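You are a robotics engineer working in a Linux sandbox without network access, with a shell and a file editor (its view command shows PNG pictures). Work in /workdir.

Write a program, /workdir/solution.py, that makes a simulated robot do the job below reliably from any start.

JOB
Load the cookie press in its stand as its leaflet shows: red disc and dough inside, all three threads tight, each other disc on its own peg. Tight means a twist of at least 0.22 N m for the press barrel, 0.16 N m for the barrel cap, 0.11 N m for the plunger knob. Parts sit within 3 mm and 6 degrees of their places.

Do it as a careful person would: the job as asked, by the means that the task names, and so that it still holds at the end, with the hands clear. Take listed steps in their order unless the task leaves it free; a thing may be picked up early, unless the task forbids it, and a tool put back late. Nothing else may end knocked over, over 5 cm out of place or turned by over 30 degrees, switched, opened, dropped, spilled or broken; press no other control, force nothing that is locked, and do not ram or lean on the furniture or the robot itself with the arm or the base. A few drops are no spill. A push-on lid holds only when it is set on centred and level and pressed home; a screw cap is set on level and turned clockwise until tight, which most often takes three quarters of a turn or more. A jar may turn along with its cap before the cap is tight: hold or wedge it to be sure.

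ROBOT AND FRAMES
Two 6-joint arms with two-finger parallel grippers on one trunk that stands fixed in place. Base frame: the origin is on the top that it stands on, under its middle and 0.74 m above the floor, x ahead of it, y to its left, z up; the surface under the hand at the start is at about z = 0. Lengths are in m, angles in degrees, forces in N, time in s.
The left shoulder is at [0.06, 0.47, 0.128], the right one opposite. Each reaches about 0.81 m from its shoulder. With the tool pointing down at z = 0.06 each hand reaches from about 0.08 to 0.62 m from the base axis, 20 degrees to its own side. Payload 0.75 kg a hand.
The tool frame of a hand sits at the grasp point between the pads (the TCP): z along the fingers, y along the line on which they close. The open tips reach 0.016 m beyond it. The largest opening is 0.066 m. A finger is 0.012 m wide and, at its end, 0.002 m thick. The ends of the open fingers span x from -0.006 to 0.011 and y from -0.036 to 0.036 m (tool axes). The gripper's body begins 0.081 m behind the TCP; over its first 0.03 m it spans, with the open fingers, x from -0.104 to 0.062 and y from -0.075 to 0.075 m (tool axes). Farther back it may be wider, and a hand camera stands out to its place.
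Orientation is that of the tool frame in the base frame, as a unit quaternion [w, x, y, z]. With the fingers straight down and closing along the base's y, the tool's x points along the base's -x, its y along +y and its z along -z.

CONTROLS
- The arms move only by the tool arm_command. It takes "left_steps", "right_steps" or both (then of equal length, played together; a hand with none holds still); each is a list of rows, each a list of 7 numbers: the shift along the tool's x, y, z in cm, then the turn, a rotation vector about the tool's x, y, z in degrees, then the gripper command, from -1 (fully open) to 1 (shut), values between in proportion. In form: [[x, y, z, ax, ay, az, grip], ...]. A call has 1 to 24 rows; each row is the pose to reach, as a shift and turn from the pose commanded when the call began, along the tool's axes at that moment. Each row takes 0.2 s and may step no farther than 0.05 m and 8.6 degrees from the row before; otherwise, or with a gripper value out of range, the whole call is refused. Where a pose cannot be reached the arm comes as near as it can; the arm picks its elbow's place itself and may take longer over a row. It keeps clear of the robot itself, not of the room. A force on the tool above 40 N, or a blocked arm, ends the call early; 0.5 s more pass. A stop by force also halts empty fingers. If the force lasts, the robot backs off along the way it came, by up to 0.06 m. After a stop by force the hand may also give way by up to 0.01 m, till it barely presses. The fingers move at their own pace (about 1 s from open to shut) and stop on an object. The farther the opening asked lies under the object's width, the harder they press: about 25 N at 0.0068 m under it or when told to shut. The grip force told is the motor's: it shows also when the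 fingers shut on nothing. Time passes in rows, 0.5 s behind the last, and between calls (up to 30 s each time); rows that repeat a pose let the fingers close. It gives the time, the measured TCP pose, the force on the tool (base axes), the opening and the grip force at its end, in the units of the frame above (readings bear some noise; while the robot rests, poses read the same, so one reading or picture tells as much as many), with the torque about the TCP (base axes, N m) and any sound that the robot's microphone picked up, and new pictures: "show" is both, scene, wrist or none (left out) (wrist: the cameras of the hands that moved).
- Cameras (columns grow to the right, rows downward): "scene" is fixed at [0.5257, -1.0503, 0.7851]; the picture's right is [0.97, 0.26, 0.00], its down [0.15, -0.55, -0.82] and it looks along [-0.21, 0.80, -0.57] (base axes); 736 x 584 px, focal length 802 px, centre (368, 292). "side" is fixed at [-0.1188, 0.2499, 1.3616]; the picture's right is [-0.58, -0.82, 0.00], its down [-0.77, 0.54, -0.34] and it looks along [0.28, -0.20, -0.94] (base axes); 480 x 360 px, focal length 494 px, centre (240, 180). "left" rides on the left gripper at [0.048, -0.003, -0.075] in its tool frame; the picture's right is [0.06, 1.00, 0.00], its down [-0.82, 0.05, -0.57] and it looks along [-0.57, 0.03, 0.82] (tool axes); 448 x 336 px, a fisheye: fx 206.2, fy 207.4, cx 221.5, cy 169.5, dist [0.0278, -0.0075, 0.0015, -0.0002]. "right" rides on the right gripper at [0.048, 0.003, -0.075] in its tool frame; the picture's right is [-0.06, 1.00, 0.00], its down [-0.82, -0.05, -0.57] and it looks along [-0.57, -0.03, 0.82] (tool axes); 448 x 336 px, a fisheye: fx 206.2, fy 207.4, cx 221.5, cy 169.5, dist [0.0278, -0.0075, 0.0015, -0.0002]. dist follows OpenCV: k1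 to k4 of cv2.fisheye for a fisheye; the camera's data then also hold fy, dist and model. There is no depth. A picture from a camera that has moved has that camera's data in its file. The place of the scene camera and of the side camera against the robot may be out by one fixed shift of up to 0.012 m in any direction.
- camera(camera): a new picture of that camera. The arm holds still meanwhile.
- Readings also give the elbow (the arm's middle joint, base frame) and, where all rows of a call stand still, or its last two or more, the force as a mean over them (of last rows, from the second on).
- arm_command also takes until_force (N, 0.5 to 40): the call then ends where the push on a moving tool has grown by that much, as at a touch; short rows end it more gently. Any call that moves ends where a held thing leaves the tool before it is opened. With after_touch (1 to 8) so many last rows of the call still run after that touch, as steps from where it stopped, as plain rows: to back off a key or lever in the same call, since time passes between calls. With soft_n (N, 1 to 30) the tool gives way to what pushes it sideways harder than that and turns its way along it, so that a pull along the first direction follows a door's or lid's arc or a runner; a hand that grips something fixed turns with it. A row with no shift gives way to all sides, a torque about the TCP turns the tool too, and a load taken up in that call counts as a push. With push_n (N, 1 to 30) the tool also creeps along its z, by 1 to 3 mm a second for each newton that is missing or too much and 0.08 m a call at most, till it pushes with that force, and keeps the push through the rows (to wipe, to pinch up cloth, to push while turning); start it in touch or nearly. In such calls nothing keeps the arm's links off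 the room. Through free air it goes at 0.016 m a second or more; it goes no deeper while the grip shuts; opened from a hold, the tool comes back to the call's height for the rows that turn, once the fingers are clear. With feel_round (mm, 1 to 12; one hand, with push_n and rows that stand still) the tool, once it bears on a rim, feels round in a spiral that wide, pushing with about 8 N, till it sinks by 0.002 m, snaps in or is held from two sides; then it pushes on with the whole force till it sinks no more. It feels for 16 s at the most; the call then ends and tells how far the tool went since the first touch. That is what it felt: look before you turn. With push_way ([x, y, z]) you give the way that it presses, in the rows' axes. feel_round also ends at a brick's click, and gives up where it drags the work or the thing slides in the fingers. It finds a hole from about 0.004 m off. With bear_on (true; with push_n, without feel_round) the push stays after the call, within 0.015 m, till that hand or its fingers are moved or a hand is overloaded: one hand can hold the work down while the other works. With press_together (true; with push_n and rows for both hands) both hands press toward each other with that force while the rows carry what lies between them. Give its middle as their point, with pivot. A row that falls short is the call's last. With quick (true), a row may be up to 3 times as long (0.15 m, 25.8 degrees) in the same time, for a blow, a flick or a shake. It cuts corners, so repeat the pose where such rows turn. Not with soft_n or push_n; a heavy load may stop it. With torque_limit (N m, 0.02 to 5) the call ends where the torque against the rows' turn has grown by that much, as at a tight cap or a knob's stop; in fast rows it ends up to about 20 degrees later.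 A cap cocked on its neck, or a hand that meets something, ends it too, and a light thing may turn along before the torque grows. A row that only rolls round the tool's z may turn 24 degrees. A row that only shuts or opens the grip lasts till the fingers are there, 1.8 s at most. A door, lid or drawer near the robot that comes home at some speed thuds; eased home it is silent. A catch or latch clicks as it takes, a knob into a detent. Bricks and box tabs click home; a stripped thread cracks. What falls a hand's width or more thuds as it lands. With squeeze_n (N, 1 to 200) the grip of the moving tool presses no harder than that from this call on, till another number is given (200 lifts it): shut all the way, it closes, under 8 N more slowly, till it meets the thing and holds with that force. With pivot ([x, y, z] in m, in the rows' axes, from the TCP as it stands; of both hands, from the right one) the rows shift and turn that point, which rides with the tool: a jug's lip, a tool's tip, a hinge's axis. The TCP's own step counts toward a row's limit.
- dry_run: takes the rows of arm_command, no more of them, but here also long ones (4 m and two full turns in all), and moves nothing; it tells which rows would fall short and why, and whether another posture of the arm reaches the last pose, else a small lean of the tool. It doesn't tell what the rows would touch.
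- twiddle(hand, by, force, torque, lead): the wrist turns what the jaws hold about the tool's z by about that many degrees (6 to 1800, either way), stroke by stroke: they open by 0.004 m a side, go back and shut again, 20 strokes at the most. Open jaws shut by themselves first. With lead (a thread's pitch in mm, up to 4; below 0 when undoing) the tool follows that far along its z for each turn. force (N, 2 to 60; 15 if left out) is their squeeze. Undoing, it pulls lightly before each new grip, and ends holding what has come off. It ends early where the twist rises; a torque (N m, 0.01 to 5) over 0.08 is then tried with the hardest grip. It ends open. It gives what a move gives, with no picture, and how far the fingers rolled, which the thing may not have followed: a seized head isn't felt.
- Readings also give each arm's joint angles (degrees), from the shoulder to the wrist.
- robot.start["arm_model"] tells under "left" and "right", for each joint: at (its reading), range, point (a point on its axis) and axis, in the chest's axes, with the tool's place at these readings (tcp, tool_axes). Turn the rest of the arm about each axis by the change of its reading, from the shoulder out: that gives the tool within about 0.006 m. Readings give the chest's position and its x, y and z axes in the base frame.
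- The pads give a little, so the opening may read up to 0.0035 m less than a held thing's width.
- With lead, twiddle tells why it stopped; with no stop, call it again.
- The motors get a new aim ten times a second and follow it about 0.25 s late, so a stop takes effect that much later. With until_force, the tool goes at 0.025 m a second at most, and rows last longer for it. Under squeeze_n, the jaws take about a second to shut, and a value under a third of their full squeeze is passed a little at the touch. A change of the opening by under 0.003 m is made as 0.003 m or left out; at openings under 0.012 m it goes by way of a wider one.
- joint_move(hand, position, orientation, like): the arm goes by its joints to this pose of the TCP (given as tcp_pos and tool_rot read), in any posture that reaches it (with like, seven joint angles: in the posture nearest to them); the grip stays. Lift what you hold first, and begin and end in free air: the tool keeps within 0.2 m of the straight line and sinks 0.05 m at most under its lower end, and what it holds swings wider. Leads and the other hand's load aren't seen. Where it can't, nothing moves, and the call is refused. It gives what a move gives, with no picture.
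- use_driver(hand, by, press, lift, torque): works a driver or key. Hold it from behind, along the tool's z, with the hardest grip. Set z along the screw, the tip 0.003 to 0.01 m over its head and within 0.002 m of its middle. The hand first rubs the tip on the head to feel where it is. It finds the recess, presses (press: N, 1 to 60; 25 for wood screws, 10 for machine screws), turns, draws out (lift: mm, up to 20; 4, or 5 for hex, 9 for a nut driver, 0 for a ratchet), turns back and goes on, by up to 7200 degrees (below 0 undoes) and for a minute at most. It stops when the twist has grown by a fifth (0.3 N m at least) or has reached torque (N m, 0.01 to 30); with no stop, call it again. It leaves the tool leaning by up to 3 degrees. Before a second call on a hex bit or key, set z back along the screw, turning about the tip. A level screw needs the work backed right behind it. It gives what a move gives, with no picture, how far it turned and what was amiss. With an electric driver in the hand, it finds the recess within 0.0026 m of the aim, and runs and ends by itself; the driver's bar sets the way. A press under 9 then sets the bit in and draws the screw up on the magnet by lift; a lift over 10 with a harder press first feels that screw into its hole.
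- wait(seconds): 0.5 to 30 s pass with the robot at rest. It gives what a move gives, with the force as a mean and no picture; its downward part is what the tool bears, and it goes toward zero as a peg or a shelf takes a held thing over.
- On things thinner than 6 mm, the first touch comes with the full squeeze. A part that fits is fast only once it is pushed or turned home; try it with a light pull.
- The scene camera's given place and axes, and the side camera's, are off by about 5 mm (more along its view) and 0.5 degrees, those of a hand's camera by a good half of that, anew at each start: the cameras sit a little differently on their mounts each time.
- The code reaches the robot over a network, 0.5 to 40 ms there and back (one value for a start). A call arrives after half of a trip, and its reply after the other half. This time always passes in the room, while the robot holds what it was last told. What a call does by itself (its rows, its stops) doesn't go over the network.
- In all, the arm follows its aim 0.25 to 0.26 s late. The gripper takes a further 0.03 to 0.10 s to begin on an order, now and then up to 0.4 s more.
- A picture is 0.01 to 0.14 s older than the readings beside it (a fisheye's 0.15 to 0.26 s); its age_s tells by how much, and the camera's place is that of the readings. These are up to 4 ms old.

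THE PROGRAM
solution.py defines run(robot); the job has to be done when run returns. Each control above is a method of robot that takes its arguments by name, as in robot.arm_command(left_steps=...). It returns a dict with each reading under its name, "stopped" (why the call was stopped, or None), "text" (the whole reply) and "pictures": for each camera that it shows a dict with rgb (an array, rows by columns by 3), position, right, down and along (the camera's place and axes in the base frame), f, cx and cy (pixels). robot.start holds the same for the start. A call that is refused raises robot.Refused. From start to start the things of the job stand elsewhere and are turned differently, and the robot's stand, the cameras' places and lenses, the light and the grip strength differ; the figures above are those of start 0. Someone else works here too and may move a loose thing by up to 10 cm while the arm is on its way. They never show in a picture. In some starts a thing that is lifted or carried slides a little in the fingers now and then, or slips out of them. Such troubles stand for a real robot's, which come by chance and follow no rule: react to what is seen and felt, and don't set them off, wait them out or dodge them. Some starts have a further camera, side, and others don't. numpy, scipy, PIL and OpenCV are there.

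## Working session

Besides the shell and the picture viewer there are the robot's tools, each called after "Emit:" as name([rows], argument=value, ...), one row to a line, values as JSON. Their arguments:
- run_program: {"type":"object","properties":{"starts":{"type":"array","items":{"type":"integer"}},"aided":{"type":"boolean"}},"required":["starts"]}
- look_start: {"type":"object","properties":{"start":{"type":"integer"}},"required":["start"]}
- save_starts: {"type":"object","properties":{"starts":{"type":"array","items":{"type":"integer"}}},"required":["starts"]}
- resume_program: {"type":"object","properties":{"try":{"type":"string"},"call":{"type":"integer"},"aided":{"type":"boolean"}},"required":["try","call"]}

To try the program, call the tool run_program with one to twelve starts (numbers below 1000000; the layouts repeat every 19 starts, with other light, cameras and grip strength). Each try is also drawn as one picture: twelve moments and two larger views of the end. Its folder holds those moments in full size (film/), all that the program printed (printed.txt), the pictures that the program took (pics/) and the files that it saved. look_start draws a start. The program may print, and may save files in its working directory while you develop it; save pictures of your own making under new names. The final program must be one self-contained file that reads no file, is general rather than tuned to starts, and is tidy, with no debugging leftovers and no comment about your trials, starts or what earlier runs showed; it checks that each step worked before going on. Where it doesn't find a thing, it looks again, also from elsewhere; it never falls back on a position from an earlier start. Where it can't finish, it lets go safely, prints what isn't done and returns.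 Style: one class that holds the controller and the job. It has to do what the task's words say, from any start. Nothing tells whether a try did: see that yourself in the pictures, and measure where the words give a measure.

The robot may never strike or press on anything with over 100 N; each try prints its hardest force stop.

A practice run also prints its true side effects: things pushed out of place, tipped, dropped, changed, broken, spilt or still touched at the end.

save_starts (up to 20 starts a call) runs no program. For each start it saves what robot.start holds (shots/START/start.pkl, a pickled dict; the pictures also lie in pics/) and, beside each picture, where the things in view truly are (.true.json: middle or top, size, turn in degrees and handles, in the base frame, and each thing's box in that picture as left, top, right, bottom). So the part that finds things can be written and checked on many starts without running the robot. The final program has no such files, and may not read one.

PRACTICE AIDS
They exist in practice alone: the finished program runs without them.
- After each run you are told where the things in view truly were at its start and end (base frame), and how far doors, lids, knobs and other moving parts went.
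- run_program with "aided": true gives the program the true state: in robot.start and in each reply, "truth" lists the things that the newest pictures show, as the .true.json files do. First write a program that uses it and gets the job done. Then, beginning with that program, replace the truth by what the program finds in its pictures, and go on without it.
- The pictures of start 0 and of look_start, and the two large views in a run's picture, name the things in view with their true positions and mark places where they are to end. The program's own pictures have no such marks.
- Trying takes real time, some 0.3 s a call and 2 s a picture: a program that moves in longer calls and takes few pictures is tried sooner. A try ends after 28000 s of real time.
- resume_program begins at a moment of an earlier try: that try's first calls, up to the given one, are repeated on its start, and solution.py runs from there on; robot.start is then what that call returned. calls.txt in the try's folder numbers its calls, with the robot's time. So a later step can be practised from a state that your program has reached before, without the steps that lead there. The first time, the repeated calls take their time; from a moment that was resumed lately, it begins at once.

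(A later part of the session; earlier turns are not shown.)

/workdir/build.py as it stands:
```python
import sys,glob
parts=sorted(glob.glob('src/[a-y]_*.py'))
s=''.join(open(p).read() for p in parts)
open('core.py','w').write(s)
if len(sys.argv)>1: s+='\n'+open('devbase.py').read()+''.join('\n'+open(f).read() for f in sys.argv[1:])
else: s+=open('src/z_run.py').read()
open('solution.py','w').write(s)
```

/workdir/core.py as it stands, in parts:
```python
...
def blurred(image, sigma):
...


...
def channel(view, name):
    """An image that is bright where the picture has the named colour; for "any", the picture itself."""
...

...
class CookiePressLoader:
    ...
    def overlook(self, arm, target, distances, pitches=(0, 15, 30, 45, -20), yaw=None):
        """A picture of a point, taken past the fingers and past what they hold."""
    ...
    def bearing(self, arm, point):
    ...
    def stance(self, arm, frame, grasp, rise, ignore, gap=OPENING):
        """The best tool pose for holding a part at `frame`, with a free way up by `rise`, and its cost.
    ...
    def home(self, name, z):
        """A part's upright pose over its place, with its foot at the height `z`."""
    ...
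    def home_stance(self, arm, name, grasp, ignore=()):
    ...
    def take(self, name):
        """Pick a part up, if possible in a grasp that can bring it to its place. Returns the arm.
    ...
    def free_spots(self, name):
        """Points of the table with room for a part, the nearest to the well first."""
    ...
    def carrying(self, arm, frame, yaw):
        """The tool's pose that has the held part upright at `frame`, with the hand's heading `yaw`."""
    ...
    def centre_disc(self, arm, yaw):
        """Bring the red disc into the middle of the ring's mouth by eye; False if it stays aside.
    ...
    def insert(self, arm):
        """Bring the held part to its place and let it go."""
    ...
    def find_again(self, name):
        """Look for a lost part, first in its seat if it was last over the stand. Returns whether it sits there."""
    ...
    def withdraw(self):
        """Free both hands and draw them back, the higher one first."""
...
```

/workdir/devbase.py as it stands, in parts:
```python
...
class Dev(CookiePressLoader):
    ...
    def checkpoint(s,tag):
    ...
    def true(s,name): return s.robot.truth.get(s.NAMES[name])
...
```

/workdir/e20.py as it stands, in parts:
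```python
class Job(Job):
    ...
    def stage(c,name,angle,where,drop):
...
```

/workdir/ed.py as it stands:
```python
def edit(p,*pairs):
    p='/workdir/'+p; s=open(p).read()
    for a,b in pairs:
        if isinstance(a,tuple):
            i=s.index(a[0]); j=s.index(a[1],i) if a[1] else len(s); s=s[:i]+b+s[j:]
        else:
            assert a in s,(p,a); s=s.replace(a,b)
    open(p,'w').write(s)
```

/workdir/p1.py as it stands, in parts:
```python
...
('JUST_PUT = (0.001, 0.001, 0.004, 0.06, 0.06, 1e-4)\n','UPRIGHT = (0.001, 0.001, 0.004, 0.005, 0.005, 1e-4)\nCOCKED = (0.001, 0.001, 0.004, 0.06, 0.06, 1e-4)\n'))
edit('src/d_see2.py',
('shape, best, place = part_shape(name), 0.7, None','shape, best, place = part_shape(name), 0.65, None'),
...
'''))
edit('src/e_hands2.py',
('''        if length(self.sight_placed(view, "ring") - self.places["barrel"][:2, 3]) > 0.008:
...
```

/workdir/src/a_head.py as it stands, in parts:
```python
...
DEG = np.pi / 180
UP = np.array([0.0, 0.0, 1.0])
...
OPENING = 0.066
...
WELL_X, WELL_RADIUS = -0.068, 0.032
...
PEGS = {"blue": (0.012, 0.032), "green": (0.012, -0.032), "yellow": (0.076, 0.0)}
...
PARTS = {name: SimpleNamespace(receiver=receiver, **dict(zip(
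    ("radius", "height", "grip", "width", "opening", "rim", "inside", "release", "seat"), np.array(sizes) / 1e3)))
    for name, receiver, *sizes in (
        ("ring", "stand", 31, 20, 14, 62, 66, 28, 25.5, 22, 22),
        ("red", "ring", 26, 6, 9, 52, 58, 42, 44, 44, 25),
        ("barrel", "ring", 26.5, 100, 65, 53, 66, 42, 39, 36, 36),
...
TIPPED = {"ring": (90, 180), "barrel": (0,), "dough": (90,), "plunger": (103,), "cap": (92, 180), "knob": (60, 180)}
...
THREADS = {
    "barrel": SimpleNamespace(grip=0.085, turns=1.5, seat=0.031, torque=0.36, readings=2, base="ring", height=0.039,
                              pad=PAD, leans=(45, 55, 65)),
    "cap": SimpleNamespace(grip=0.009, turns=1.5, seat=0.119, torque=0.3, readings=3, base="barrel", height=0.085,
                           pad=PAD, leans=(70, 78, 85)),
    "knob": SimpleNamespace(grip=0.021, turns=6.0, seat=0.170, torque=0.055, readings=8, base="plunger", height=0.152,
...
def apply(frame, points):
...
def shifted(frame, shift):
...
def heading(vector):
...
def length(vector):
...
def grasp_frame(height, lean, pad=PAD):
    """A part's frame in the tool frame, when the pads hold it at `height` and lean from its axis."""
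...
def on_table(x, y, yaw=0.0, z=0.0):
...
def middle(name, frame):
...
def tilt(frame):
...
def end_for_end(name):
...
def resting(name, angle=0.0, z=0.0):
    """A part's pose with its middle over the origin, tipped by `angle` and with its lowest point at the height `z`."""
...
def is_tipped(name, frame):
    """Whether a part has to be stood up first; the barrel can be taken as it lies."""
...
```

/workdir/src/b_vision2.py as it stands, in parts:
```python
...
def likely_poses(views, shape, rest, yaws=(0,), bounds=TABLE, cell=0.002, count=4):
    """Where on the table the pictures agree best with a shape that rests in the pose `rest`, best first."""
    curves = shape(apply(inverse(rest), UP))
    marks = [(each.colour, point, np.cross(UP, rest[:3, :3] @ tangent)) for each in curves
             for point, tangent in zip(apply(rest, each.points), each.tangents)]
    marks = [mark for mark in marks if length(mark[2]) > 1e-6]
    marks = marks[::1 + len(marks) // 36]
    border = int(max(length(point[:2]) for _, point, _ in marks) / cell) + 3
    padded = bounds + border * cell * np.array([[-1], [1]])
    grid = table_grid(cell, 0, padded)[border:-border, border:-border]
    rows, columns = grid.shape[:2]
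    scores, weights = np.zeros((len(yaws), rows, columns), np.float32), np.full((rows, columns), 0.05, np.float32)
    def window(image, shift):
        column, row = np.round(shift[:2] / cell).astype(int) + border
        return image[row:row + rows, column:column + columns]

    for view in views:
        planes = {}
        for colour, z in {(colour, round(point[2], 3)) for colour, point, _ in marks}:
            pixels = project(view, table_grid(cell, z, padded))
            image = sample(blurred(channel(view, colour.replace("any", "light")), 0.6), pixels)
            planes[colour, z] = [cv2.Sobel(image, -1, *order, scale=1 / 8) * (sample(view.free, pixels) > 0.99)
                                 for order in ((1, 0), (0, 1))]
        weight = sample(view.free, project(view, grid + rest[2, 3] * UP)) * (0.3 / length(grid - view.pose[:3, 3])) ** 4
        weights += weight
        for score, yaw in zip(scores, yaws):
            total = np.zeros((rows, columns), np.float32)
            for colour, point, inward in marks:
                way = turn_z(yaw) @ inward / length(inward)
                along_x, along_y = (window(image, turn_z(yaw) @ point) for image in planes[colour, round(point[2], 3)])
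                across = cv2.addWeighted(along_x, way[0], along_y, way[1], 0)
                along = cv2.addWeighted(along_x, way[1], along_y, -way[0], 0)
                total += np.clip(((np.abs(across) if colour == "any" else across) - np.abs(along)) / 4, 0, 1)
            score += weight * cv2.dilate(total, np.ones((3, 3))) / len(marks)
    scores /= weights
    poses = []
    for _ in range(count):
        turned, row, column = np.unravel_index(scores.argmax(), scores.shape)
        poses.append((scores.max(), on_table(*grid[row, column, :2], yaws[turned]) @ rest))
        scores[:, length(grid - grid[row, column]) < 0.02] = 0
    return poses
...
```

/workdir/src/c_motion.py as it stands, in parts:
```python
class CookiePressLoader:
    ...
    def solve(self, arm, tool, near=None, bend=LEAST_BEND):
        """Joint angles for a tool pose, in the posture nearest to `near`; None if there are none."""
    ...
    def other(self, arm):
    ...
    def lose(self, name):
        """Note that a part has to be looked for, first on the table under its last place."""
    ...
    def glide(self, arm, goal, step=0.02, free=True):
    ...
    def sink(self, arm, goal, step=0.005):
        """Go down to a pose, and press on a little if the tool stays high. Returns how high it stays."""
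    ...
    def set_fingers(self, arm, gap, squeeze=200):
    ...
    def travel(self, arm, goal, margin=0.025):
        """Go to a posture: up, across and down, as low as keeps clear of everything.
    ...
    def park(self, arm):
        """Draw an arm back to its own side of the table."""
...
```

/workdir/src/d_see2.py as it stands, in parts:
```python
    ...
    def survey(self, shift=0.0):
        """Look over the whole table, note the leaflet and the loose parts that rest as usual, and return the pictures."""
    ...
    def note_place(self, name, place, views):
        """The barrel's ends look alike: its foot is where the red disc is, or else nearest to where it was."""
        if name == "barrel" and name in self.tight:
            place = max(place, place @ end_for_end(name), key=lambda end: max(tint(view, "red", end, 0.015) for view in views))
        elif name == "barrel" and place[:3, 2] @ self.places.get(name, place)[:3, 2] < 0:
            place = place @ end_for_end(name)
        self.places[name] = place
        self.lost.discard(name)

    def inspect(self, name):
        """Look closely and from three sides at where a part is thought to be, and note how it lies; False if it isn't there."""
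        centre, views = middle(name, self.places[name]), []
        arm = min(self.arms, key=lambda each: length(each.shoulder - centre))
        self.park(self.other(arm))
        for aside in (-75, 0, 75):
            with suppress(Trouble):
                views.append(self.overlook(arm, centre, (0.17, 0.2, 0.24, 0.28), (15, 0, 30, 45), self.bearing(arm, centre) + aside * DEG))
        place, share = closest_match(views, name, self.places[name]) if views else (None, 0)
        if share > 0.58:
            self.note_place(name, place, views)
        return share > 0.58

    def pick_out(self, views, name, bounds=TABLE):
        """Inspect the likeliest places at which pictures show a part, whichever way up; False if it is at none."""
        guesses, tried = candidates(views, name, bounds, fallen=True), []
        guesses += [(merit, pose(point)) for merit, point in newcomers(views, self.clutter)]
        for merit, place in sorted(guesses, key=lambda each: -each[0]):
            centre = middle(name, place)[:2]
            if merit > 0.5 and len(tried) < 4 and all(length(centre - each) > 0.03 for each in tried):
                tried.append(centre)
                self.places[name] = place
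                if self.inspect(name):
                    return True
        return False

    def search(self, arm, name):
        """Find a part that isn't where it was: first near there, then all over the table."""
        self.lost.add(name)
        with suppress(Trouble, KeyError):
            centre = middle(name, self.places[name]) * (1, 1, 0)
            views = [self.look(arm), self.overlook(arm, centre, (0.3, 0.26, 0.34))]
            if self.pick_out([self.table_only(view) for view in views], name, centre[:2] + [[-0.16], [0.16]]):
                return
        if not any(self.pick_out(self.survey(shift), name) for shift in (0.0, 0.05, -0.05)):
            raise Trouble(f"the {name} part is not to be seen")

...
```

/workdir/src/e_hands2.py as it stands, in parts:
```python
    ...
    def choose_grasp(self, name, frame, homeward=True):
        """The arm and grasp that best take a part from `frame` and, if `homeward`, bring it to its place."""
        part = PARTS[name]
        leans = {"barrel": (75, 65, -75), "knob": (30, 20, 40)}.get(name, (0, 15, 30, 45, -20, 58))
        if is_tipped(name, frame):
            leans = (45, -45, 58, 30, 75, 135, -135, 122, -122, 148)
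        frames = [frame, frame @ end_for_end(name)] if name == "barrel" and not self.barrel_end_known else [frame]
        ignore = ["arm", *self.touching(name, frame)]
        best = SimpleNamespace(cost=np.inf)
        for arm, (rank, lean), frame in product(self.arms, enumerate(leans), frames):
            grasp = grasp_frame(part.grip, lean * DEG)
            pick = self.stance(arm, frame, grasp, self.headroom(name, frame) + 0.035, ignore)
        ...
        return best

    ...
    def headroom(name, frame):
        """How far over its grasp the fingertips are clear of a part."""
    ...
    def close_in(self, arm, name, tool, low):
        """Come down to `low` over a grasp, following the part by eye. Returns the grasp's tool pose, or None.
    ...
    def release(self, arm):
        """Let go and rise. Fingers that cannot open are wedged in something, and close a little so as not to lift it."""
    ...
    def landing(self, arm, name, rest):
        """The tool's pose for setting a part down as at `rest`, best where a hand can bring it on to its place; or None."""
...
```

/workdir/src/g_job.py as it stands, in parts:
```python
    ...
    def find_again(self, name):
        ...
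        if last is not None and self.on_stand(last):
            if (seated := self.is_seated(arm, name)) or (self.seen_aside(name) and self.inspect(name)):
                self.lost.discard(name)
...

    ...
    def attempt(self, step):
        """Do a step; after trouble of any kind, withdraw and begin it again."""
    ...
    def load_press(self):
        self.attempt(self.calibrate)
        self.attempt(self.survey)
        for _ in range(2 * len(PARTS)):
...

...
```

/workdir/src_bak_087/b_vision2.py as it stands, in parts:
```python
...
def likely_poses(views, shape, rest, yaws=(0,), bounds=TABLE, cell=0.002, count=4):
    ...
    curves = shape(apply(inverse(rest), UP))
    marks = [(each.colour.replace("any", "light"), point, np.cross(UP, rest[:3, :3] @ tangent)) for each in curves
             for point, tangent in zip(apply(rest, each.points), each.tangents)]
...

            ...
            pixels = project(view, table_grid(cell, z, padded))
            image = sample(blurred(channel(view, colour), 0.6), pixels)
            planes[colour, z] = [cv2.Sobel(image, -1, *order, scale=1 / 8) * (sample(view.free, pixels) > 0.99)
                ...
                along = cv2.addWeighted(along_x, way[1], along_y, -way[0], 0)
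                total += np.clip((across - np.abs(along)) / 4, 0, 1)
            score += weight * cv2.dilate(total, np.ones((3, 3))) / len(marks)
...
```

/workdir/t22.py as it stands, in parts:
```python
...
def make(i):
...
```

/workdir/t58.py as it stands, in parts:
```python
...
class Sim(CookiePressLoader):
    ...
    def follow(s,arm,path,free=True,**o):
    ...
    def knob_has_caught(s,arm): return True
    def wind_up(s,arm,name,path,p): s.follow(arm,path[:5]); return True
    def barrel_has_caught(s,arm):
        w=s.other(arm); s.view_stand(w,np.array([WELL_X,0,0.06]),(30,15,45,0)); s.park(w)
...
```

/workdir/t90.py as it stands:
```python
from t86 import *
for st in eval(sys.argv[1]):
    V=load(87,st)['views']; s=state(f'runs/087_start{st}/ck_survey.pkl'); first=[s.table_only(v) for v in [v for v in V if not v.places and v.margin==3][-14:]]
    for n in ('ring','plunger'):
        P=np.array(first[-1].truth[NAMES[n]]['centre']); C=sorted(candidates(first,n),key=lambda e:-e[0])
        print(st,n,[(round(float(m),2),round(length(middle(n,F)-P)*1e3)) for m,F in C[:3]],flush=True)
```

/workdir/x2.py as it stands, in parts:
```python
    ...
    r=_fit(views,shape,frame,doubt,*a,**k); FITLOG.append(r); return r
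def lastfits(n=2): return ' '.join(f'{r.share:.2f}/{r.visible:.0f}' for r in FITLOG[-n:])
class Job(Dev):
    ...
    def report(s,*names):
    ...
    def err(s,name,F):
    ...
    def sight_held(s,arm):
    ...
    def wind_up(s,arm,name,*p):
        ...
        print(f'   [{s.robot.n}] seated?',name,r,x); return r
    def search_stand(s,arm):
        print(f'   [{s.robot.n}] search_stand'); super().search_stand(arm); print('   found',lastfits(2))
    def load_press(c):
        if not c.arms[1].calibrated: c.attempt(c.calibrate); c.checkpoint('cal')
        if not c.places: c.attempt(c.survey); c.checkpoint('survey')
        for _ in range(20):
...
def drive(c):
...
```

```bash
cd /workdir; cat > /tmp/p.py <<'EOF'
import sys; sys.path.insert(0,'/workdir')
from ed import edit
edit('src/b_vision2.py',
('''    marks = [(each.colour, point, np.cross(UP, rest[:3, :3] @ tangent)) for each in curves''','''    marks = [(each.colour.replace("any", "light"), point, np.cross(UP, rest[:3, :3] @ tangent)) for each in curves'''),
('''blurred(channel(view, colour.replace("any", "light")), 0.6)''','''blurred(channel(view, colour), 0.6)'''),
('''np.clip(((np.abs(across) if colour == "any" else across) - np.abs(along)) / 4, 0, 1)''','''np.clip((across - np.abs(along)) / 4, 0, 1)'''))
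EOF
python3 /tmp/p.py && python3 build.py x2.py e16.py; export OMP_NUM_THREADS=1; (python3 t90.py "(1,5,7,16)" > o1.txt 2>&1 &  timeout 500 python3 t90.py "(0,3,8,15)" > o2.txt 2>&1; wait); cat o1.txt o2.txt | grep plunger
```

```text
1 plunger [(0.92, 7), (0.57, 392), (0.52, 380)]
5 plunger [(0.71, 9), (0.42, 116), (0.42, 680)]
7 plunger [(0.91, 10), (0.54, 244), (0.45, 518)]
16 plunger [(0.73, 6), (0.55, 296), (0.54, 220)]
0 plunger [(0.98, 2), (0.51, 372), (0.5, 165)]
3 plunger [(0.93, 9), (0.54, 261), (0.48, 474)]
8 plunger [(0.95, 6), (0.42, 310), (0.42, 214)]
15 plunger [(1.02, 3), (0.48, 403), (0.45, 183)]
```

```bash
cd /workdir; cat > /tmp/p.py <<'EOF'
import sys; sys.path.insert(0,'/workdir')
from ed import edit
edit('src/d_see2.py',
(('    def inspect(self','    def pick_out('),'''    def inspect(self, name, guess):
        """Look closely and from three sides at where a part may be, and note how it lies; False if it isn't there."""
        centre, views = middle(name, guess), []
        arm = min(self.arms, key=lambda each: length(each.shoulder - centre))
        distances = max(0.17, 0.11 + PARTS[name].height) + np.array([0, 0.03, 0.07, 0.11])
        self.park(self.other(arm))
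        for aside in (-75, 0, 75):
            with suppress(Trouble):
                views.append(self.overlook(arm, centre, distances, (15, 0, 30, 45), self.bearing(arm, centre) + aside * DEG))
        place, share = closest_match(views, name, guess) if views else (None, 0)
        if found := share > 0.58:
            self.note_place(name, place, views)
        return found

'''),
('''                self.places[name] = place
                if self.inspect(name):''','''                if self.inspect(name, place):'''),
('''    def search(self, arm, name):''','''    def take_stock(self):
        views = self.survey()
        for name in PARTS:
            if name not in self.places:
                self.pick_out(views, name)

    def search(self, arm, name):'''))
edit('src/g_job.py',('self.inspect(name))','self.inspect(name, self.places[name]))'),('self.attempt(self.survey)','self.attempt(self.take_stock)'))
edit('x2.py',('c.attempt(c.survey)','c.attempt(c.take_stock)'),
('''    def search_stand(s,arm):''','''    def inspect(s,name,guess):
        k=len(s.views); r=super().inspect(name,guess); t=s.true(name)
        for v in s.views[k:]: v['tag']=name; v['kind']='near'; v['seen']=MATCH[-1][0]
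        print(f'   [{s.robot.n}] INSPECT',name,r,round(MATCH[-1][1],2),'views',len(s.views)-k,'guess err',s.err(name,guess),'err',s.err(name,MATCH[-1][0]),'tilt',round(tilt(MATCH[-1][0])/DEG),t and t['tilt']); return r
    def set_down(s,arm):
        n=arm.held; super().set_down(arm); s.robot.camera(camera='scene'); t=s.true(n); print(f'   [{s.robot.n}] SET DOWN',n,'tilt',round(tilt(s.places[n])/DEG),t and t['tilt'],'err',s.err(n,s.places[n]))
    def grasp(s,arm,name,tool,low):
        r=super().grasp(arm,name,tool,low); print(f'   [{s.robot.n}] grasp',name,r,'gap',round(arm.gap*1e3,1)); return r
    def search_stand(s,arm):'''),
('''def lastfits''','''_match=closest_match; MATCH=[]
def closest_match(*a):
    MATCH.append(_match(*a)); return MATCH[-1]
def lastfits'''))
EOF
python3 /tmp/p.py; for s in 1 5 7 16 0 3 8 15; do echo "== $s"; grep -h "STAGED\|checkpoint messy" runs/087_start$s/log.txt | cut -c1-200; done; cat e19.py | head -20
```

```text
== 1
STAGED ring 90 drop 0.003 wanted yaw 120 {'centre': [0.279, 0.394, 0.031], 'yaw': 32.0, 'tilt': 90, 'foot_top_z': [0.0, 0.063]}
STAGED knob 90 drop 0.02 wanted yaw 40 {'centre': [0.08, -0.122, 0.017], 'yaw': -179.0, 'tilt': 59, 'foot_top_z': [-0.014, 0.047]}
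STAGED dough 90 drop 0.01 wanted yaw 40 {'centre': [0.413, 0.292, 0.03], 'yaw': 178.0, 'tilt': 0, 'foot_top_z': [0.0, 0.06]}
STAGED plunger 90 drop 0.02 wanted yaw 160 {'centre': [0.295, 0.188, 0.014], 'yaw': -115.0, 'tilt': 103, 'foot_top_z': [-0.025, 0.053]}
STAGED blue 10 drop 0.08 wanted yaw 0 {'centre': [0.314, -0.077, 0.031], 'yaw': -68.0, 'tilt': 0, 'foot_top_z': [0.028, 0.034]}
STAGED green 15 drop 0.06 wanted yaw 0 {'centre': [0.375, -0.328, 0.014], 'yaw': -98.0, 'tilt': 27, 'foot_top_z': [0.0, 0.029]}
== checkpoint messy call 494 t=613.8
== 5
STAGED ring 90 drop 0.003 wanted yaw 240 {'centre': [0.335, 0.211, 0.031], 'yaw': -31.0, 'tilt': 90, 'foot_top_z': [-0.004, 0.066]}
STAGED knob 90 drop 0.02 wanted yaw 320 {'centre': [0.095, -0.125, 0.017], 'yaw': -117.0, 'tilt': 61, 'foot_top_z': [-0.015, 0.049]}
STAGED dough 90 drop 0.01 wanted yaw 160 {'centre': [0.141, 0.213, 0.03], 'yaw': -65.0, 'tilt': 0, 'foot_top_z': [0.0, 0.06]}
STAGED plunger 90 drop 0.02 wanted yaw 240 {'centre': [0.267, 0.141, 0.014], 'yaw': 174.0, 'tilt': 103, 'foot_top_z': [-0.026, 0.054]}
STAGED blue 10 drop 0.08 wanted yaw 280 {'centre': [0.283, 0.035, 0.031], 'yaw': -70.0, 'tilt': 0, 'foot_top_z': [0.028, 0.034]}
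STAGED green 15 drop 0.06 wanted yaw 80 {'centre': [0.346, -0.307, 0.014], 'yaw': -85.0, 'tilt': 26, 'foot_top_z': [-0.001, 0.029]}
== checkpoint messy call 489 t=610.6
== 7
STAGED ring 90 drop 0.003 wanted yaw 200 {'centre': [0.128, -0.182, 0.031], 'yaw': -69.0, 'tilt': 90, 'foot_top_z': [-0.012, 0.074]}
STAGED cap 140 drop 0.1 wanted yaw 160 {'centre': [0.061, 0.267, 0.009], 'yaw': -102.0, 'tilt': 180, 'foot_top_z': [0.0, 0.017]}
STAGED knob 90 drop 0.02 wanted yaw 280 {'centre': [0.4, -0.107, 0.016], 'yaw': -96.0, 'tilt': 0, 'foot_top_z': [0.0, 0.031]}
STAGED dough 90 drop 0.01 wanted yaw 160 {'centre': [0.249, 0.329, 0.034], 'yaw': -88.0, 'tilt': 0, 'foot_top_z': [0.004, 0.064]}
STAGED plunger 90 drop 0.02 wanted yaw 280 {'centre': [0.485, 0.273, 0.045], 'yaw': -108.0, 'tilt': 0, 'foot_top_z': [0.0, 0.09]}
STAGED barrel 0 drop 0.003 wanted yaw 320 {'centre': [0.137, -0.009, 0.026], 'yaw': -109.0, 'tilt': 90, 'foot_top_z': [0.0, 0.053]}
STAGED blue 10 drop 0.08 wanted yaw 200 {'centre': [0.236, -0.232, 0.016], 'yaw': -84.0, 'tilt': 0, 'foot_top_z': [0.013, 0.019]}
== checkpoint messy call 522 t=660.9
== 16
STAGED ring 90 drop 0.003 wanted yaw 280 {'centre': [0.395, 0.304, 0.031], 'yaw': 11.0, 'tilt': 90, 'foot_top_z': [-0.005, 0.068]}
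STAGED knob 90 drop 0.02 wanted yaw 200 {'centre': [0.345, 0.082, 0.017], 'yaw': -2.0, 'tilt': 59, 'foot_top_z': [-0.014, 0.047]}
STAGED dough 90 drop 0.01 wanted yaw 120 {'centre': [0.374, -0.118, 0.021], 'yaw': -149.0, 'tilt': 90, 'foot_top_z': [-0.003, 0.046]}
STAGED blue 10 drop 0.08 wanted yaw 160 {'centre': [0.233, -0.061, 0.037], 'yaw': -39.0, 'tilt': 13, 'foot_top_z': [0.027, 0.047]}
STAGED green 15 drop 0.06 wanted yaw 120 {'centre': [0.262, -0.274, 0.016], 'yaw': -33.0, 'tilt': 0, 'foot_top_z': [0.013, 0.019]}
== checkpoint messy call 414 t=506.4
== 0
STAGED cap 90 drop 0.003 wanted yaw 0 {'centre': [0.371, 0.367, 0.031], 'yaw': 93.0, 'tilt': 96, 'foot_top_z': [-0.011, 0.074]}
STAGED dough 80 drop 0.03 wanted yaw 280 {'centre': [0.243, 0.245, 0.026], 'yaw': -172.0, 'tilt': 90, 'foot_top_z': [-0.004, 0.055]}
STAGED yellow 20 drop 0.08 wanted yaw 0 {'centre': [0.218, -0.1, 0.031], 'yaw': -89.0, 'tilt': 0, 'foot_top_z': [0.028, 0.034]}
STAGED red 25 drop 0.06 wanted yaw 240 {'centre': [0.326, -0.244, 0.011], 'yaw': -67.0, 'tilt': 18, 'foot_top_z': [-0.003, 0.025]}
== checkpoint messy call 428 t=547.0
== 3
STAGED cap 90 drop 0.003 wanted yaw 40 {'centre': [0.305, 0.36, 0.03], 'yaw': -50.0, 'tilt': 90, 'foot_top_z': [-0.013, 0.073]}
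STAGED dough 80 drop 0.03 wanted yaw 40 {'centre': [0.211, 0.294, 0.025], 'yaw': 130.0, 'tilt': 90, 'foot_top_z': [-0.004, 0.054]}
STAGED plunger 70 drop 0.04 wanted yaw 200 {'centre': [0.439, -0.121, 0.014], 'yaw': -72.0, 'tilt': 103, 'foot_top_z': [-0.021, 0.049]}
STAGED yellow 20 drop 0.08 wanted yaw 120 {'centre': [0.317, -0.06, 0.037], 'yaw': -18.0, 'tilt': 13, 'foot_top_z': [0.027, 0.047]}
STAGED red 25 drop 0.06 wanted yaw 0 {'centre': [0.28, -0.281, 0.016], 'yaw': -100.0, 'tilt': 0, 'foot_top_z': [0.013, 0.019]}
STAGED barrel 20 drop 0.06 wanted yaw 160 {'centre': [0.308, 0.046, 0.075], 'yaw': 145.0, 'tilt': 171, 'foot_top_z': [0.022, 0.129]}
== checkpoint messy call 499 t=641.6
== 8
STAGED cap 90 drop 0.003 wanted yaw 200 {'centre': [0.225, 0.175, 0.031], 'yaw': -66.0, 'tilt': 96, 'foot_top_z': [-0.013, 0.075]}
STAGED dough 80 drop 0.03 wanted yaw 120 {'centre': [0.268, 0.303, 0.025], 'yaw': -152.0, 'tilt': 90, 'foot_top_z': [-0.004, 0.054]}
STAGED plunger 70 drop 0.04 wanted yaw 200 {'centre': [0.084, -0.222, 0.014], 'yaw': -82.0, 'tilt': 103, 'foot_top_z': [-0.028, 0.056]}
STAGED yellow 20 drop 0.08 wanted yaw 320 {'centre': [0.312, -0.143, 0.031], 'yaw': -119.0, 'tilt': 0, 'foot_top_z': [0.028, 0.034]}
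STAGED red 25 drop 0.06 wanted yaw 280 {'centre': [0.274, -0.223, 0.012], 'yaw': -31.0, 'tilt': 22, 'foot_top_z': [-0.004, 0.028]}
STAGED barrel 20 drop 0.06 wanted yaw 240 {'centre': [0.46, -0.11, 0.075], 'yaw': -122.0, 'tilt': 8, 'foot_top_z': [0.022, 0.128]}
== checkpoint messy call 497 t=647.2
== 15
STAGED cap 90 drop 0.003 wanted yaw 240 {'centre': [0.339, 0.388, 0.031], 'yaw': 121.0, 'tilt': 96, 'foot_top_z': [-0.007, 0.068]}
STAGED dough 80 drop 0.03 wanted yaw 280 {'centre': [0.116, 0.228, 0.034], 'yaw': -88.0, 'tilt': 0, 'foot_top_z': [0.004, 0.064]}
STAGED plunger 70 drop 0.04 wanted yaw 40 {'centre': [0.292, 0.343, 0.023], 'yaw': -51.0, 'tilt': 90, 'foot_top_z': [-0.002, 0.048]}
STAGED yellow 20 drop 0.08 wanted yaw 120 {'centre': [0.248, -0.044, 0.036], 'yaw': -41.0, 'tilt': 11, 'foot_top_z': [0.026, 0.046]}
STAGED red 25 drop 0.06 wanted yaw 120 {'centre': [0.113, -0.324, 0.014], 'yaw': -130.0, 'tilt': 25, 'foot_top_z': [-0.004, 0.031]}
== checkpoint messy call 464 t=594.5
class Job(Job):
    def reach_in(s,h,tool,back):
        s.hold=tool; super().reach_in(h,tool,back)
    def set_fingers(s,arm,gap,*a):
        r=super().set_fingers(arm,gap,*a)
        if hasattr(s,'hold') and arm.name=='left': print(f'   [{s.robot.n}] F',round(gap*1e3),'gap',round(arm.gap*1e3,1),'miss',(s.miss(arm,s.hold)*1e3).round(1),'q',(s.joints(arm)/DEG).round(1),'F',s.reply['left_wrist_force'],r)
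        return r
    def stroke(s,arm,holder,*a):
        try: return super().stroke(arm,holder,*a)
        except Trouble:
            s.look(holder); s.look(arm); raise
    def load_press(c):
        with suppress(Trouble): c.advance()
def run(robot):
    drive(Job.restore(robot,'/workdir/runs/085_start115/ck_knob.pkl'))
```

```bash
cd /workdir; python3 build.py x2.py e16.py; cat t22.py | head -30; python3 - <<'EOF'
import sys; sys.path.insert(0,'/workdir')
from ed import edit
edit('t58.py',("    def wind_up(s,arm,name,path,p): s.follow(arm,path[:5]); return True\n","    def wind_up(s,*a): return True\n    def centre_disc(s,arm,yaw): s.glide(arm,s.carrying(arm,s.home('red',.04),yaw)); return True\n"))
EOF
cat > t91.py <<'EOF'
from t58 import *
import collections
R=collections.defaultdict(collections.Counter)
class S2(Sim):
    def search(s,arm,name):
        F=s.places[name]; a=tilt(F)/DEG
        if 45<a<135 and name in('knob','plunger'): s.places[name]=on_table(*middle(name,F)[:2],heading(F[:3,2]))@resting(name,TIPPED[name][0]*DEG)
    def grasp(s,arm,name,*a):
        r=super().grasp(arm,name,*a); s.leans.append(round(np.arctan2(-arm.grasp[0,2],-arm.grasp[2,2])/DEG)); return r
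for i in eval(sys.argv[1]):
    for name,angles in TIPPED.items():
        for a in angles:
            c=make(i,0); c.__class__=S2; c.leans=[]; rng=np.random.default_rng(i*1000+a+len(name))
            for arm in c.arms: arm.calibrated=True
            for n in PARTS:
                if n==name: break
                c.places[n]=c.home(n,THREADS[n].seat if n in THREADS else PARTS[n].seat); c.placed.append(n)
            spots=c.free_spots(name); spots=spots[np.argsort(length(spots-c.places[name][:3,3]))[:25]]
            P=spots[rng.integers(len(spots))]; c.places[name]=on_table(*P[:2],rng.uniform(0,6.3))@resting(name,a*DEG); t0=time.time()
            try: arm=c.take(name); r=str(c.leans[:-1]) if np.isfinite(c.home_stance(arm,name,arm.grasp,['arm']).cost) else str(c.leans)+' regrasp'
            except Trouble as e: r=f'{c.leans} {e}'
            R[name,a][r]+=1
            if time.time()-t0>15: print('slow',i,name,a,round(time.time()-t0))
for k,v in R.items(): print(k,dict(v))
EOF
export OMP_NUM_THREADS=1; (timeout 550 python3 t91.py "range(0,10)" > o1.txt 2>&1 &  timeout 550 python3 t91.py "range(10,19)" > o2.txt 2>&1; wait); cat o1.txt o2.txt
```

```text
from lib2 import *
from t6 import truth
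import time
def make(i):
    T=truth(i); st=pickle.load(open(f'shots/{i}/start.pkl','rb'))
    c=CookiePressLoader(SimpleNamespace(start=st))
    t=T['press stand']; c.stand=on_table(*t['centre'][:2],t['yaw']*DEG)
    t=T.get('press leaflet',dict(centre=[.634,.02,0],yaw=-90)); c.leaflet=on_table(t['centre'][0],t['centre'][1],(t['yaw']+90)*DEG)@on_table(-0.0965,0)
    for n in PARTS:
        t=T.get(NAMES[n])
        if t is None: print('no',n); t=dict(centre=[.25,-.27,.016],yaw=0,tilt=0)
        R=turn_z(t['yaw']*DEG)@turn_y(t['tilt']*DEG) if t['tilt']>45 else turn_z(t['yaw']*DEG)
        c.places[n]=pose(np.array(t['centre'])-R[:,2]*PARTS[n].height/2,R)
    return c
if __name__=='__main__':
  for i in map(int,sys.argv[1:]) if sys.argv[1:] else range(19):
    c=make(i); out=[]; t0=time.time()
    for n in PARTS:
        ps=[c.choose_grasp(n,c.places[n])]
        if n=='barrel':
            c.barrel_end_known=True; ps=[c.choose_grasp(n,F) for F in (c.places[n],c.places[n]@END_FOR_END)]
        for p in ps: out.append(f'{n[:4]} '+('XXX' if np.isinf(p.cost) else f'{p.arm.name[0]}{np.arctan2(-p.grasp[0,2],-p.grasp[2,2])/DEG:.0f}:{p.cost:.1f}'))
        c.places[n]=c.home(n,PARTS[n].seat); c.placed.append(n)
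        if n in THREADS:
            try: p=c.choose_screwing(n); out.append(f'[{p.arm.name[0]}{180-tilt(c.forward(p.arm,p.q))/DEG:.0f} {p.stroke/DEG:.0f} h{180-tilt(p.hold.tool)/DEG:.0f} {p.cost:.1f}]')
            except Trouble as e: out.append('[XXX]')
            c.places[n]=c.home(n,THREADS[n].seat)
    print(i,' '.join(out),f'{time.time()-t0:.0f}s',flush=True)
('ring', 90) {'[-45]': 2, '[75, 45]': 1, '[75, 58]': 3, '[45]': 2, '[58]': 2}
('ring', 180) {'[-135, 45]': 6, '[-135, -45]': 3, '[-135, 58]': 1}
('barrel', 0) {'[]': 10}
('dough', 90) {'[45]': 6, '[75]': 1, '[135, 45]': 2, '[135, -45]': 1}
('plunger', 103) {'[75]': 5, '[135, 75]': 1, '[] no hand can get at the plunger part': 1, '[-135, 75]': 1, '[-122, 75]': 2}
('cap', 92) {'[58]': 2, '[75, 45]': 1, '[45]': 4, '[-135, 45]': 1, '[135, 45]': 1, '[-45]': 1}
('cap', 180) {'[-135, 45]': 5, '[-135, 58]': 2, '[-135, 75, 45]': 1, '[-135, -45]': 2}
('knob', 60) {'[45]': 6, '[-45]': 2, '[] no hand can get at the knob part': 1, '[58]': 1}
('knob', 180) {'[-135, 45]': 6, '[-135, 58]': 2, '[-135, -45]': 2}
('ring', 90) {'[45]': 4, '[75, 58]': 1, '[-45]': 1, '[58]': 3}
('ring', 180) {'[-135, 45]': 6, '[-135, 58]': 2, '[-135, -45]': 1}
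('barrel', 0) {'[]': 9}
('dough', 90) {'[45]': 2, '[148, 45]': 2, '[75]': 2, '[-135, 45]': 1, '[-45]': 1, '[135, 45]': 1}
('plunger', 103) {'[75]': 5, '[-135, 75]': 1, '[135, 75]': 2, '[122, 75]': 1}
('cap', 92) {'[45]': 3, '[58]': 3, '[-122, -45]': 1, '[75, 45]': 1, '[-45]': 1}
('cap', 180) {'[-135, 45]': 8, '[-135, 58]': 1}
('knob', 60) {'[45]': 7, '[-45]': 1, '[58]': 1}
('knob', 180) {'[-135, 45]': 7, '[-135, -45]': 1, '[148, 45]': 1}
```

```bash
cd /workdir; python3 - <<'EOF'
import sys; sys.path.insert(0,'/workdir')
from ed import edit
edit('src/e_hands2.py',('''        frames = [frame, frame @ end_for_end(name)] if name == "barrel" and not self.barrel_end_known else [frame]
''','''        either_end = not self.barrel_end_known if name == "barrel" else name == "dough" and is_tipped(name, frame)
        frames = [frame, frame @ end_for_end(name)] if either_end else [frame]
'''))
EOF
cat > e21.py <<'EOF'
class Job(Job):
    def invert(c,name):
        F=c.places[name]; best=None
        for arm,lean in product(c.arms,(135,-135,122,148)):
            g=grasp_frame(PARTS[name].grip,lean*DEG); p=c.stance(arm,F,g,c.headroom(name,F)+0.035,[name,'arm'])
            if np.isfinite(p.cost):
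                arm.grasp=g; T=c.landing(arm,name,resting(name,np.pi,0.002))
                if T is not None and (best is None or p.cost<best[0]): best=p.cost,arm,p.tool
        if best is None: print('INVERT no plan'); return
        _,arm,tool=best; low=c.headroom(name,F); c.park(c.other(arm)); c.set_fingers(arm,OPENING)
        tool=c.close_in(arm,name,tool,low)
        if tool is None or not c.grasp(arm,name,tool,low): print('INVERT pick failed'); return
        c.sight_held(arm); arm.held=None; T=c.landing(arm,name,resting(name,np.pi,0.002)); arm.held=name
        c.travel(arm,c.solve(arm,shifted(T,0.05*UP))); c.sink(arm,T); c.release(arm); c.robot.camera(camera='scene'); print('INVERTED',name,c.true(name)['tilt'])
    def scenario(c,k):
        st=lambda x,y: apply(c.stand,(x,y,0)); r=c.rng.uniform
        near=lambda n,d: c.places[n][:3,3]+np.r_[r(-d,d,2),0]
        return [[('ring',90,None,.003,1),('knob',90,None,.02,0),('plunger',90,None,.02,0),('blue',10,st(r(-.09,.09),r(-.04,.04)),.08,0),('green',15,near('green',.025),.06,0)],
                [('cap',90,None,.003,1),('dough',80,near('dough',.01),.03,0),('ring',90,None,.003,0),('yellow',20,st(r(-.09,.09),r(-.04,.04)),.08,0),('barrel',20,st(WELL_X+r(-.02,.02),r(-.02,.02)),.06,0)]][k]
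    def recover(c,name):
        for k in range(3):
            try:
                if k: c.withdraw()
                if name in c.lost and c.find_again(name): print('RESULT',name,'seated'); return
                arm=c.take(name)
                if name in PEGS: c.insert(arm); c.placed.append(name); c.report(name)
                else: c.sight_held(arm); c.set_down(arm)
                print('Trying RESULT',name,'ok',k,c.robot.n); return
            except Trouble as e: print('Trying again',name,e)
    def load_press(c):
        c.attempt(c.calibrate); c.attempt(c.take_stock); c.checkpoint('survey')
        seed=int(abs(c.robot.start['left_tcp_pos'][0])*1e4); c.rng=np.random.default_rng(seed)
        for name,angle,where,drop,flip in c.scenario(seed%2):
            try:
                c.stage(name,angle,where,drop); c.lose(name); c.checkpoint('staged_'+name)
                if flip: c.find_again(name); c.invert(name); c.lose(name); c.checkpoint('flipped_'+name)
            except Trouble as e:
                print('Trying',name,e)
                with suppress(Trouble): c.withdraw()
            try: c.recover(name)
            except Exception: traceback.print_exc(file=sys.stdout)
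def run(robot):
    drive(Job(robot))
EOF
python3 build.py x2.py e16.py e20.py e21.py
```

```text
(no output)
```

Emit:
run_program(starts=[1,16,3,8], aided=true)

```text
start 1: the program ran to its end; ended at 894 s after 728 calls; force stops 0; side effects: none; picture: runs/088_start1/film.png
truly, at the start (base frame, m): press stand middle [0.296, -0.085, 0.028], turned -144.0 degrees; nose ring middle [0.125, 0.127, 0.01], turned -96.0 degrees; blue disc middle [0.233, -0.29, 0.016], turned -97.0 degrees; red disc middle [0.306, -0.299, 0.016], turned -97.0 degrees; green disc middle [0.38, -0.308, 0.016], turned -97.0 degrees; yellow disc middle [0.453, -0.318, 0.016], turned -97.0 degrees; chilled dough log middle [0.228, 0.275, 0.034], turned -99.0 degrees; press plunger middle [0.484, -0.033, 0.045], turned 63.0 degrees; press barrel middle [0.449, 0.155, 0.026], turned 11.0 degrees; barrel cap middle [0.248, 0.104, 0.009], turned -51.0 degrees; plunger knob middle [0.489, -0.16, 0.016], turned -69.0 degrees; press leaflet middle [0.634, -0.03, 0.133], turned -90.0 degrees; ribbed drainer middle [0.343, -0.304, 0.007], turned -97.0 degrees; white saucer middle [0.228, 0.275, 0.007], turned -99.0 degrees; sugar bee middle [0.305, -0.58, 0.038], turned 0.0 degrees; sugar bee middle [0.253, -0.58, 0.038], turned 0.0 degrees
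truly, at the end (base frame, m): press stand middle [0.296, -0.085, 0.028], turned -144.0 degrees; nose ring middle [0.401, -0.174, 0.01], turned 154.0 degrees; blue disc middle [0.305, -0.119, 0.041], turned -2.0 degrees; red disc middle [0.306, -0.299, 0.016], turned -97.0 degrees; green disc middle [0.268, -0.067, 0.041], turned -130.0 degrees; yellow disc middle [0.453, -0.317, 0.016], turned -97.0 degrees; chilled dough log middle [0.228, 0.275, 0.034], turned -99.0 degrees; press plunger middle [0.338, 0.092, 0.045], turned 58.0 degrees; press barrel middle [0.449, 0.155, 0.026], turned 11.0 degrees; barrel cap middle [0.248, 0.104, 0.009], turned -51.0 degrees; plunger knob middle [0.429, 0.037, 0.016], turned -84.0 degrees; sugar bee middle [0.305, -0.58, 0.038], turned 0.0 degrees; sugar bee middle [0.253, -0.58, 0.038], turned 0.0 degrees; cake pillar middle [0.357, -0.58, 0.05], turned -90.0 degrees; ribbed drainer middle [0.343, -0.304, 0.007], turned -97.0 degrees; white saucer middle [0.228, 0.275, 0.007], turned -99.0 degrees
Trying RESULT ring ok 0 251
Trying RESULT knob ok 0 366
Trying RESULT plunger ok 0 531
Trying RESULT blue ok 0 630
Trying RESULT green ok 0 721
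Not done: put the ring part, put the red part, put the barrel part, screw the barrel part, put the dough part, put the plunger part, put the cap part,
  TRUTH blue [0.7 0.8] z38 t0 y-2 | green [0.1 1. ] z38 t0 y-130
real 726 calls 726 t 893.5

start 16: the program ran to its end; ended at 1005 s after 817 calls; force stops 0; side effects: none; picture: runs/088_start16/film.png
truly, at the start (base frame, m): press stand middle [0.21, -0.078, 0.028], turned 27.0 degrees; nose ring middle [0.162, 0.102, 0.01], turned 164.0 degrees; blue disc middle [0.124, -0.266, 0.016], turned -94.0 degrees; red disc middle [0.198, -0.271, 0.016], turned -94.0 degrees; green disc middle [0.272, -0.277, 0.016], turned -94.0 degrees; yellow disc middle [0.345, -0.282, 0.016], turned -94.0 degrees; chilled dough log middle [0.243, 0.25, 0.034], turned -110.0 degrees; press plunger middle [0.378, 0.404, 0.045], turned -1.0 degrees; press barrel middle [0.095, 0.29, 0.026], turned -85.0 degrees; barrel cap middle [0.391, 0.117, 0.009], turned 7.0 degrees; plunger knob middle [0.383, -0.092, 0.016], turned 169.0 degrees; press leaflet middle [0.572, -0.017, 0.133], turned -91.0 degrees; ribbed drainer middle [0.235, -0.274, 0.007], turned -94.0 degrees; white saucer middle [0.243, 0.25, 0.007], turned -110.0 degrees; cake pillar middle [0.307, -0.53, 0.05], turned -90.0 degrees; sugar bee middle [0.255, -0.53, 0.038], turned 0.0 degrees
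truly, at the end (base frame, m): press stand middle [0.21, -0.076, 0.028], turned 27.0 degrees; nose ring middle [0.133, 0.031, 0.01], turned -56.0 degrees; blue disc middle [0.206, -0.041, 0.041], turned -9.0 degrees; red disc middle [0.198, -0.271, 0.016], turned -94.0 degrees; green disc middle [0.235, -0.098, 0.041], turned -5.0 degrees; yellow disc middle [0.345, -0.282, 0.016], turned -94.0 degrees; chilled dough log middle [0.243, 0.25, 0.034], turned -110.0 degrees; press plunger middle [0.374, -0.029, 0.045], turned 74.0 degrees; press barrel middle [0.095, 0.29, 0.026], turned -85.0 degrees; barrel cap middle [0.391, 0.117, 0.009], turned 7.0 degrees; plunger knob middle [0.317, -0.152, 0.016], turned 118.0 degrees; cake pillar middle [0.307, -0.53, 0.05], turned -90.0 degrees; sugar bee middle [0.255, -0.53, 0.038], turned 0.0 degrees; sugar bee middle [0.203, -0.53, 0.038], turned 0.0 degrees; cake pillar middle [0.307, -0.585, 0.05], turned -90.0 degrees; sugar bee middle [0.255, -0.585, 0.038], turned 0.0 degrees
Trying RESULT ring ok 0 249
Trying RESULT knob ok 0 375
Trying RESULT plunger ok 0 512
Trying RESULT blue ok 0 731
Trying RESULT green ok 0 811
Not done: put the ring part, put the red part, put the barrel part, screw the barrel part, put the dough part, put the plunger part, put the cap part,
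  TRUTH blue [0.3 1. ] z38 t0 y-9 | green [0.3 1. ] z38 t0 y-5
real 816 calls 816 t 1004.8

start 3: the program ran to its end; ended at 260 s after 192 calls; force stops 0; side effects: none; picture: runs/088_start3/film.png
truly, at the start (base frame, m): press stand middle [0.303, -0.02, 0.028], turned -92.0 degrees; nose ring middle [0.159, 0.016, 0.01], turned 44.0 degrees; blue disc middle [0.202, -0.26, 0.016], turned -97.0 degrees; red disc middle [0.276, -0.269, 0.016], turned -97.0 degrees; green disc middle [0.349, -0.278, 0.016], turned -97.0 degrees; yellow disc middle [0.423, -0.287, 0.016], turned -97.0 degrees; chilled dough log middle [0.212, 0.29, 0.034], turned -88.0 degrees; press plunger middle [0.37, 0.175, 0.045], turned 158.0 degrees; press barrel middle [0.479, 0.101, 0.026], turned -125.0 degrees; barrel cap middle [0.339, 0.345, 0.009], turned 74.0 degrees; plunger knob middle [0.43, -0.022, 0.016], turned 68.0 degrees; ribbed drainer middle [0.312, -0.274, 0.007], turned -97.0 degrees; white saucer middle [0.212, 0.29, 0.007], turned -88.0 degrees; press leaflet middle [0.634, 0.02, 0.133], turned -90.0 degrees; cake pillar middle [0.357, -0.53, 0.05], turned -90.0 degrees; sugar bee middle [0.305, -0.53, 0.038], turned 0.0 degrees
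truly, at the end (base frame, m): press stand middle [0.303, -0.02, 0.028], turned -92.0 degrees; nose ring middle [0.159, 0.016, 0.01], turned 44.0 degrees; blue disc middle [0.202, -0.26, 0.016], turned -97.0 degrees; red disc middle [0.276, -0.269, 0.016], turned -97.0 degrees; green disc middle [0.349, -0.278, 0.016], turned -97.0 degrees; yellow disc middle [0.423, -0.287, 0.016], turned -97.0 degrees; chilled dough log middle [0.212, 0.29, 0.034], turned -88.0 degrees; press plunger middle [0.37, 0.175, 0.045], turned 158.0 degrees; press barrel middle [0.479, 0.101, 0.026], turned -125.0 degrees; barrel cap middle [0.184, 0.119, 0.031], turned 91.0 degrees; plunger knob middle [0.43, -0.022, 0.016], turned 68.0 degrees; sugar bee middle [0.305, -0.53, 0.038], turned 0.0 degrees; sugar bee middle [0.253, -0.53, 0.038], turned 0.0 degrees; cake pillar middle [0.357, -0.53, 0.05], turned -90.0 degrees; sugar bee middle [0.305, -0.585, 0.038], turned 0.0 degrees; sugar bee middle [0.253, -0.585, 0.038], turned 0.0 degrees
Giving up: 'NoneType' object is not subscriptable.
Not done: put the ring part, put the red part, put the barrel part, screw the barrel part, put the dough part, put the plunger part, put the cap part,
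  TRUTH 
real 274 calls 191 t 259.6

start 8: the program ran to its end; ended at 1733 s after 1324 calls; force stops 0; side effects: press barrel is still touched; picture: runs/088_start8/film.png
truly, at the start (base frame, m): press stand middle [0.392, -0.106, 0.028], turned 175.0 degrees; nose ring middle [0.457, 0.223, 0.01], turned -145.0 degrees; blue disc middle [0.205, -0.253, 0.016], turned -87.0 degrees; red disc middle [0.279, -0.249, 0.016], turned -87.0 degrees; green disc middle [0.353, -0.245, 0.016], turned -87.0 degrees; yellow disc middle [0.427, -0.24, 0.016], turned -87.0 degrees; chilled dough log middle [0.282, 0.306, 0.034], turned -88.0 degrees; press plunger middle [0.341, 0.054, 0.045], turned -178.0 degrees; press barrel middle [0.207, 0.002, 0.026], turned 57.0 degrees; barrel cap middle [0.355, 0.133, 0.009], turned -100.0 degrees; plunger knob middle [0.132, 0.119, 0.016], turned -107.0 degrees; ribbed drainer middle [0.316, -0.247, 0.007], turned -87.0 degrees; white saucer middle [0.282, 0.306, 0.007], turned -88.0 degrees; press leaflet middle [0.634, 0.02, 0.133], turned -90.0 degrees; cake pillar middle [0.357, -0.53, 0.05], turned -90.0 degrees; sugar bee middle [0.305, -0.53, 0.038], turned 0.0 degrees
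truly, at the end (base frame, m): press stand middle [0.392, -0.106, 0.028], turned 175.0 degrees; nose ring middle [0.221, 0.119, 0.01], turned -15.0 degrees; blue disc middle [0.205, -0.253, 0.016], turned -87.0 degrees; red disc middle [0.279, -0.249, 0.016], turned -87.0 degrees; green disc middle [0.353, -0.245, 0.016], turned -87.0 degrees; yellow disc middle [0.316, -0.097, 0.041], turned -48.0 degrees; chilled dough log middle [0.464, 0.029, 0.03], turned 37.0 degrees; press plunger middle [0.341, 0.054, 0.045], turned -178.0 degrees; press barrel middle [0.463, -0.112, 0.161], turned 116.0 degrees; barrel cap middle [0.375, 0.183, 0.03], turned -90.0 degrees; plunger knob middle [0.132, 0.119, 0.016], turned -107.0 degrees; press leaflet middle [0.634, 0.02, 0.133], turned -90.0 degrees; ribbed drainer middle [0.316, -0.247, 0.007], turned -87.0 degrees; white saucer middle [0.284, 0.306, 0.007], turned -88.0 degrees; cake pillar middle [0.357, -0.53, 0.05], turned -90.0 degrees
Trying again cap the cap part could not be picked up
Trying again cap the cap part could not be picked up
Trying again cap the cap part could not be picked up
Trying RESULT dough ok 0 991
Trying RESULT ring ok 0 1104
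Trying RESULT yellow ok 0 1226
Trying again barrel there is no room to put the barrel part down
Trying again barrel there is no room to put the barrel part down
Trying again barrel there is no room to put the barrel part down
Not done: put the ring part, put the red part, put the barrel part, screw the barrel part, put the dough part, put the plunger part, put the cap part,
  TRUTH yellow [ 0.5 -2.3] z38 t0 y-48
real 1475 calls 1316 t 1732.9
```

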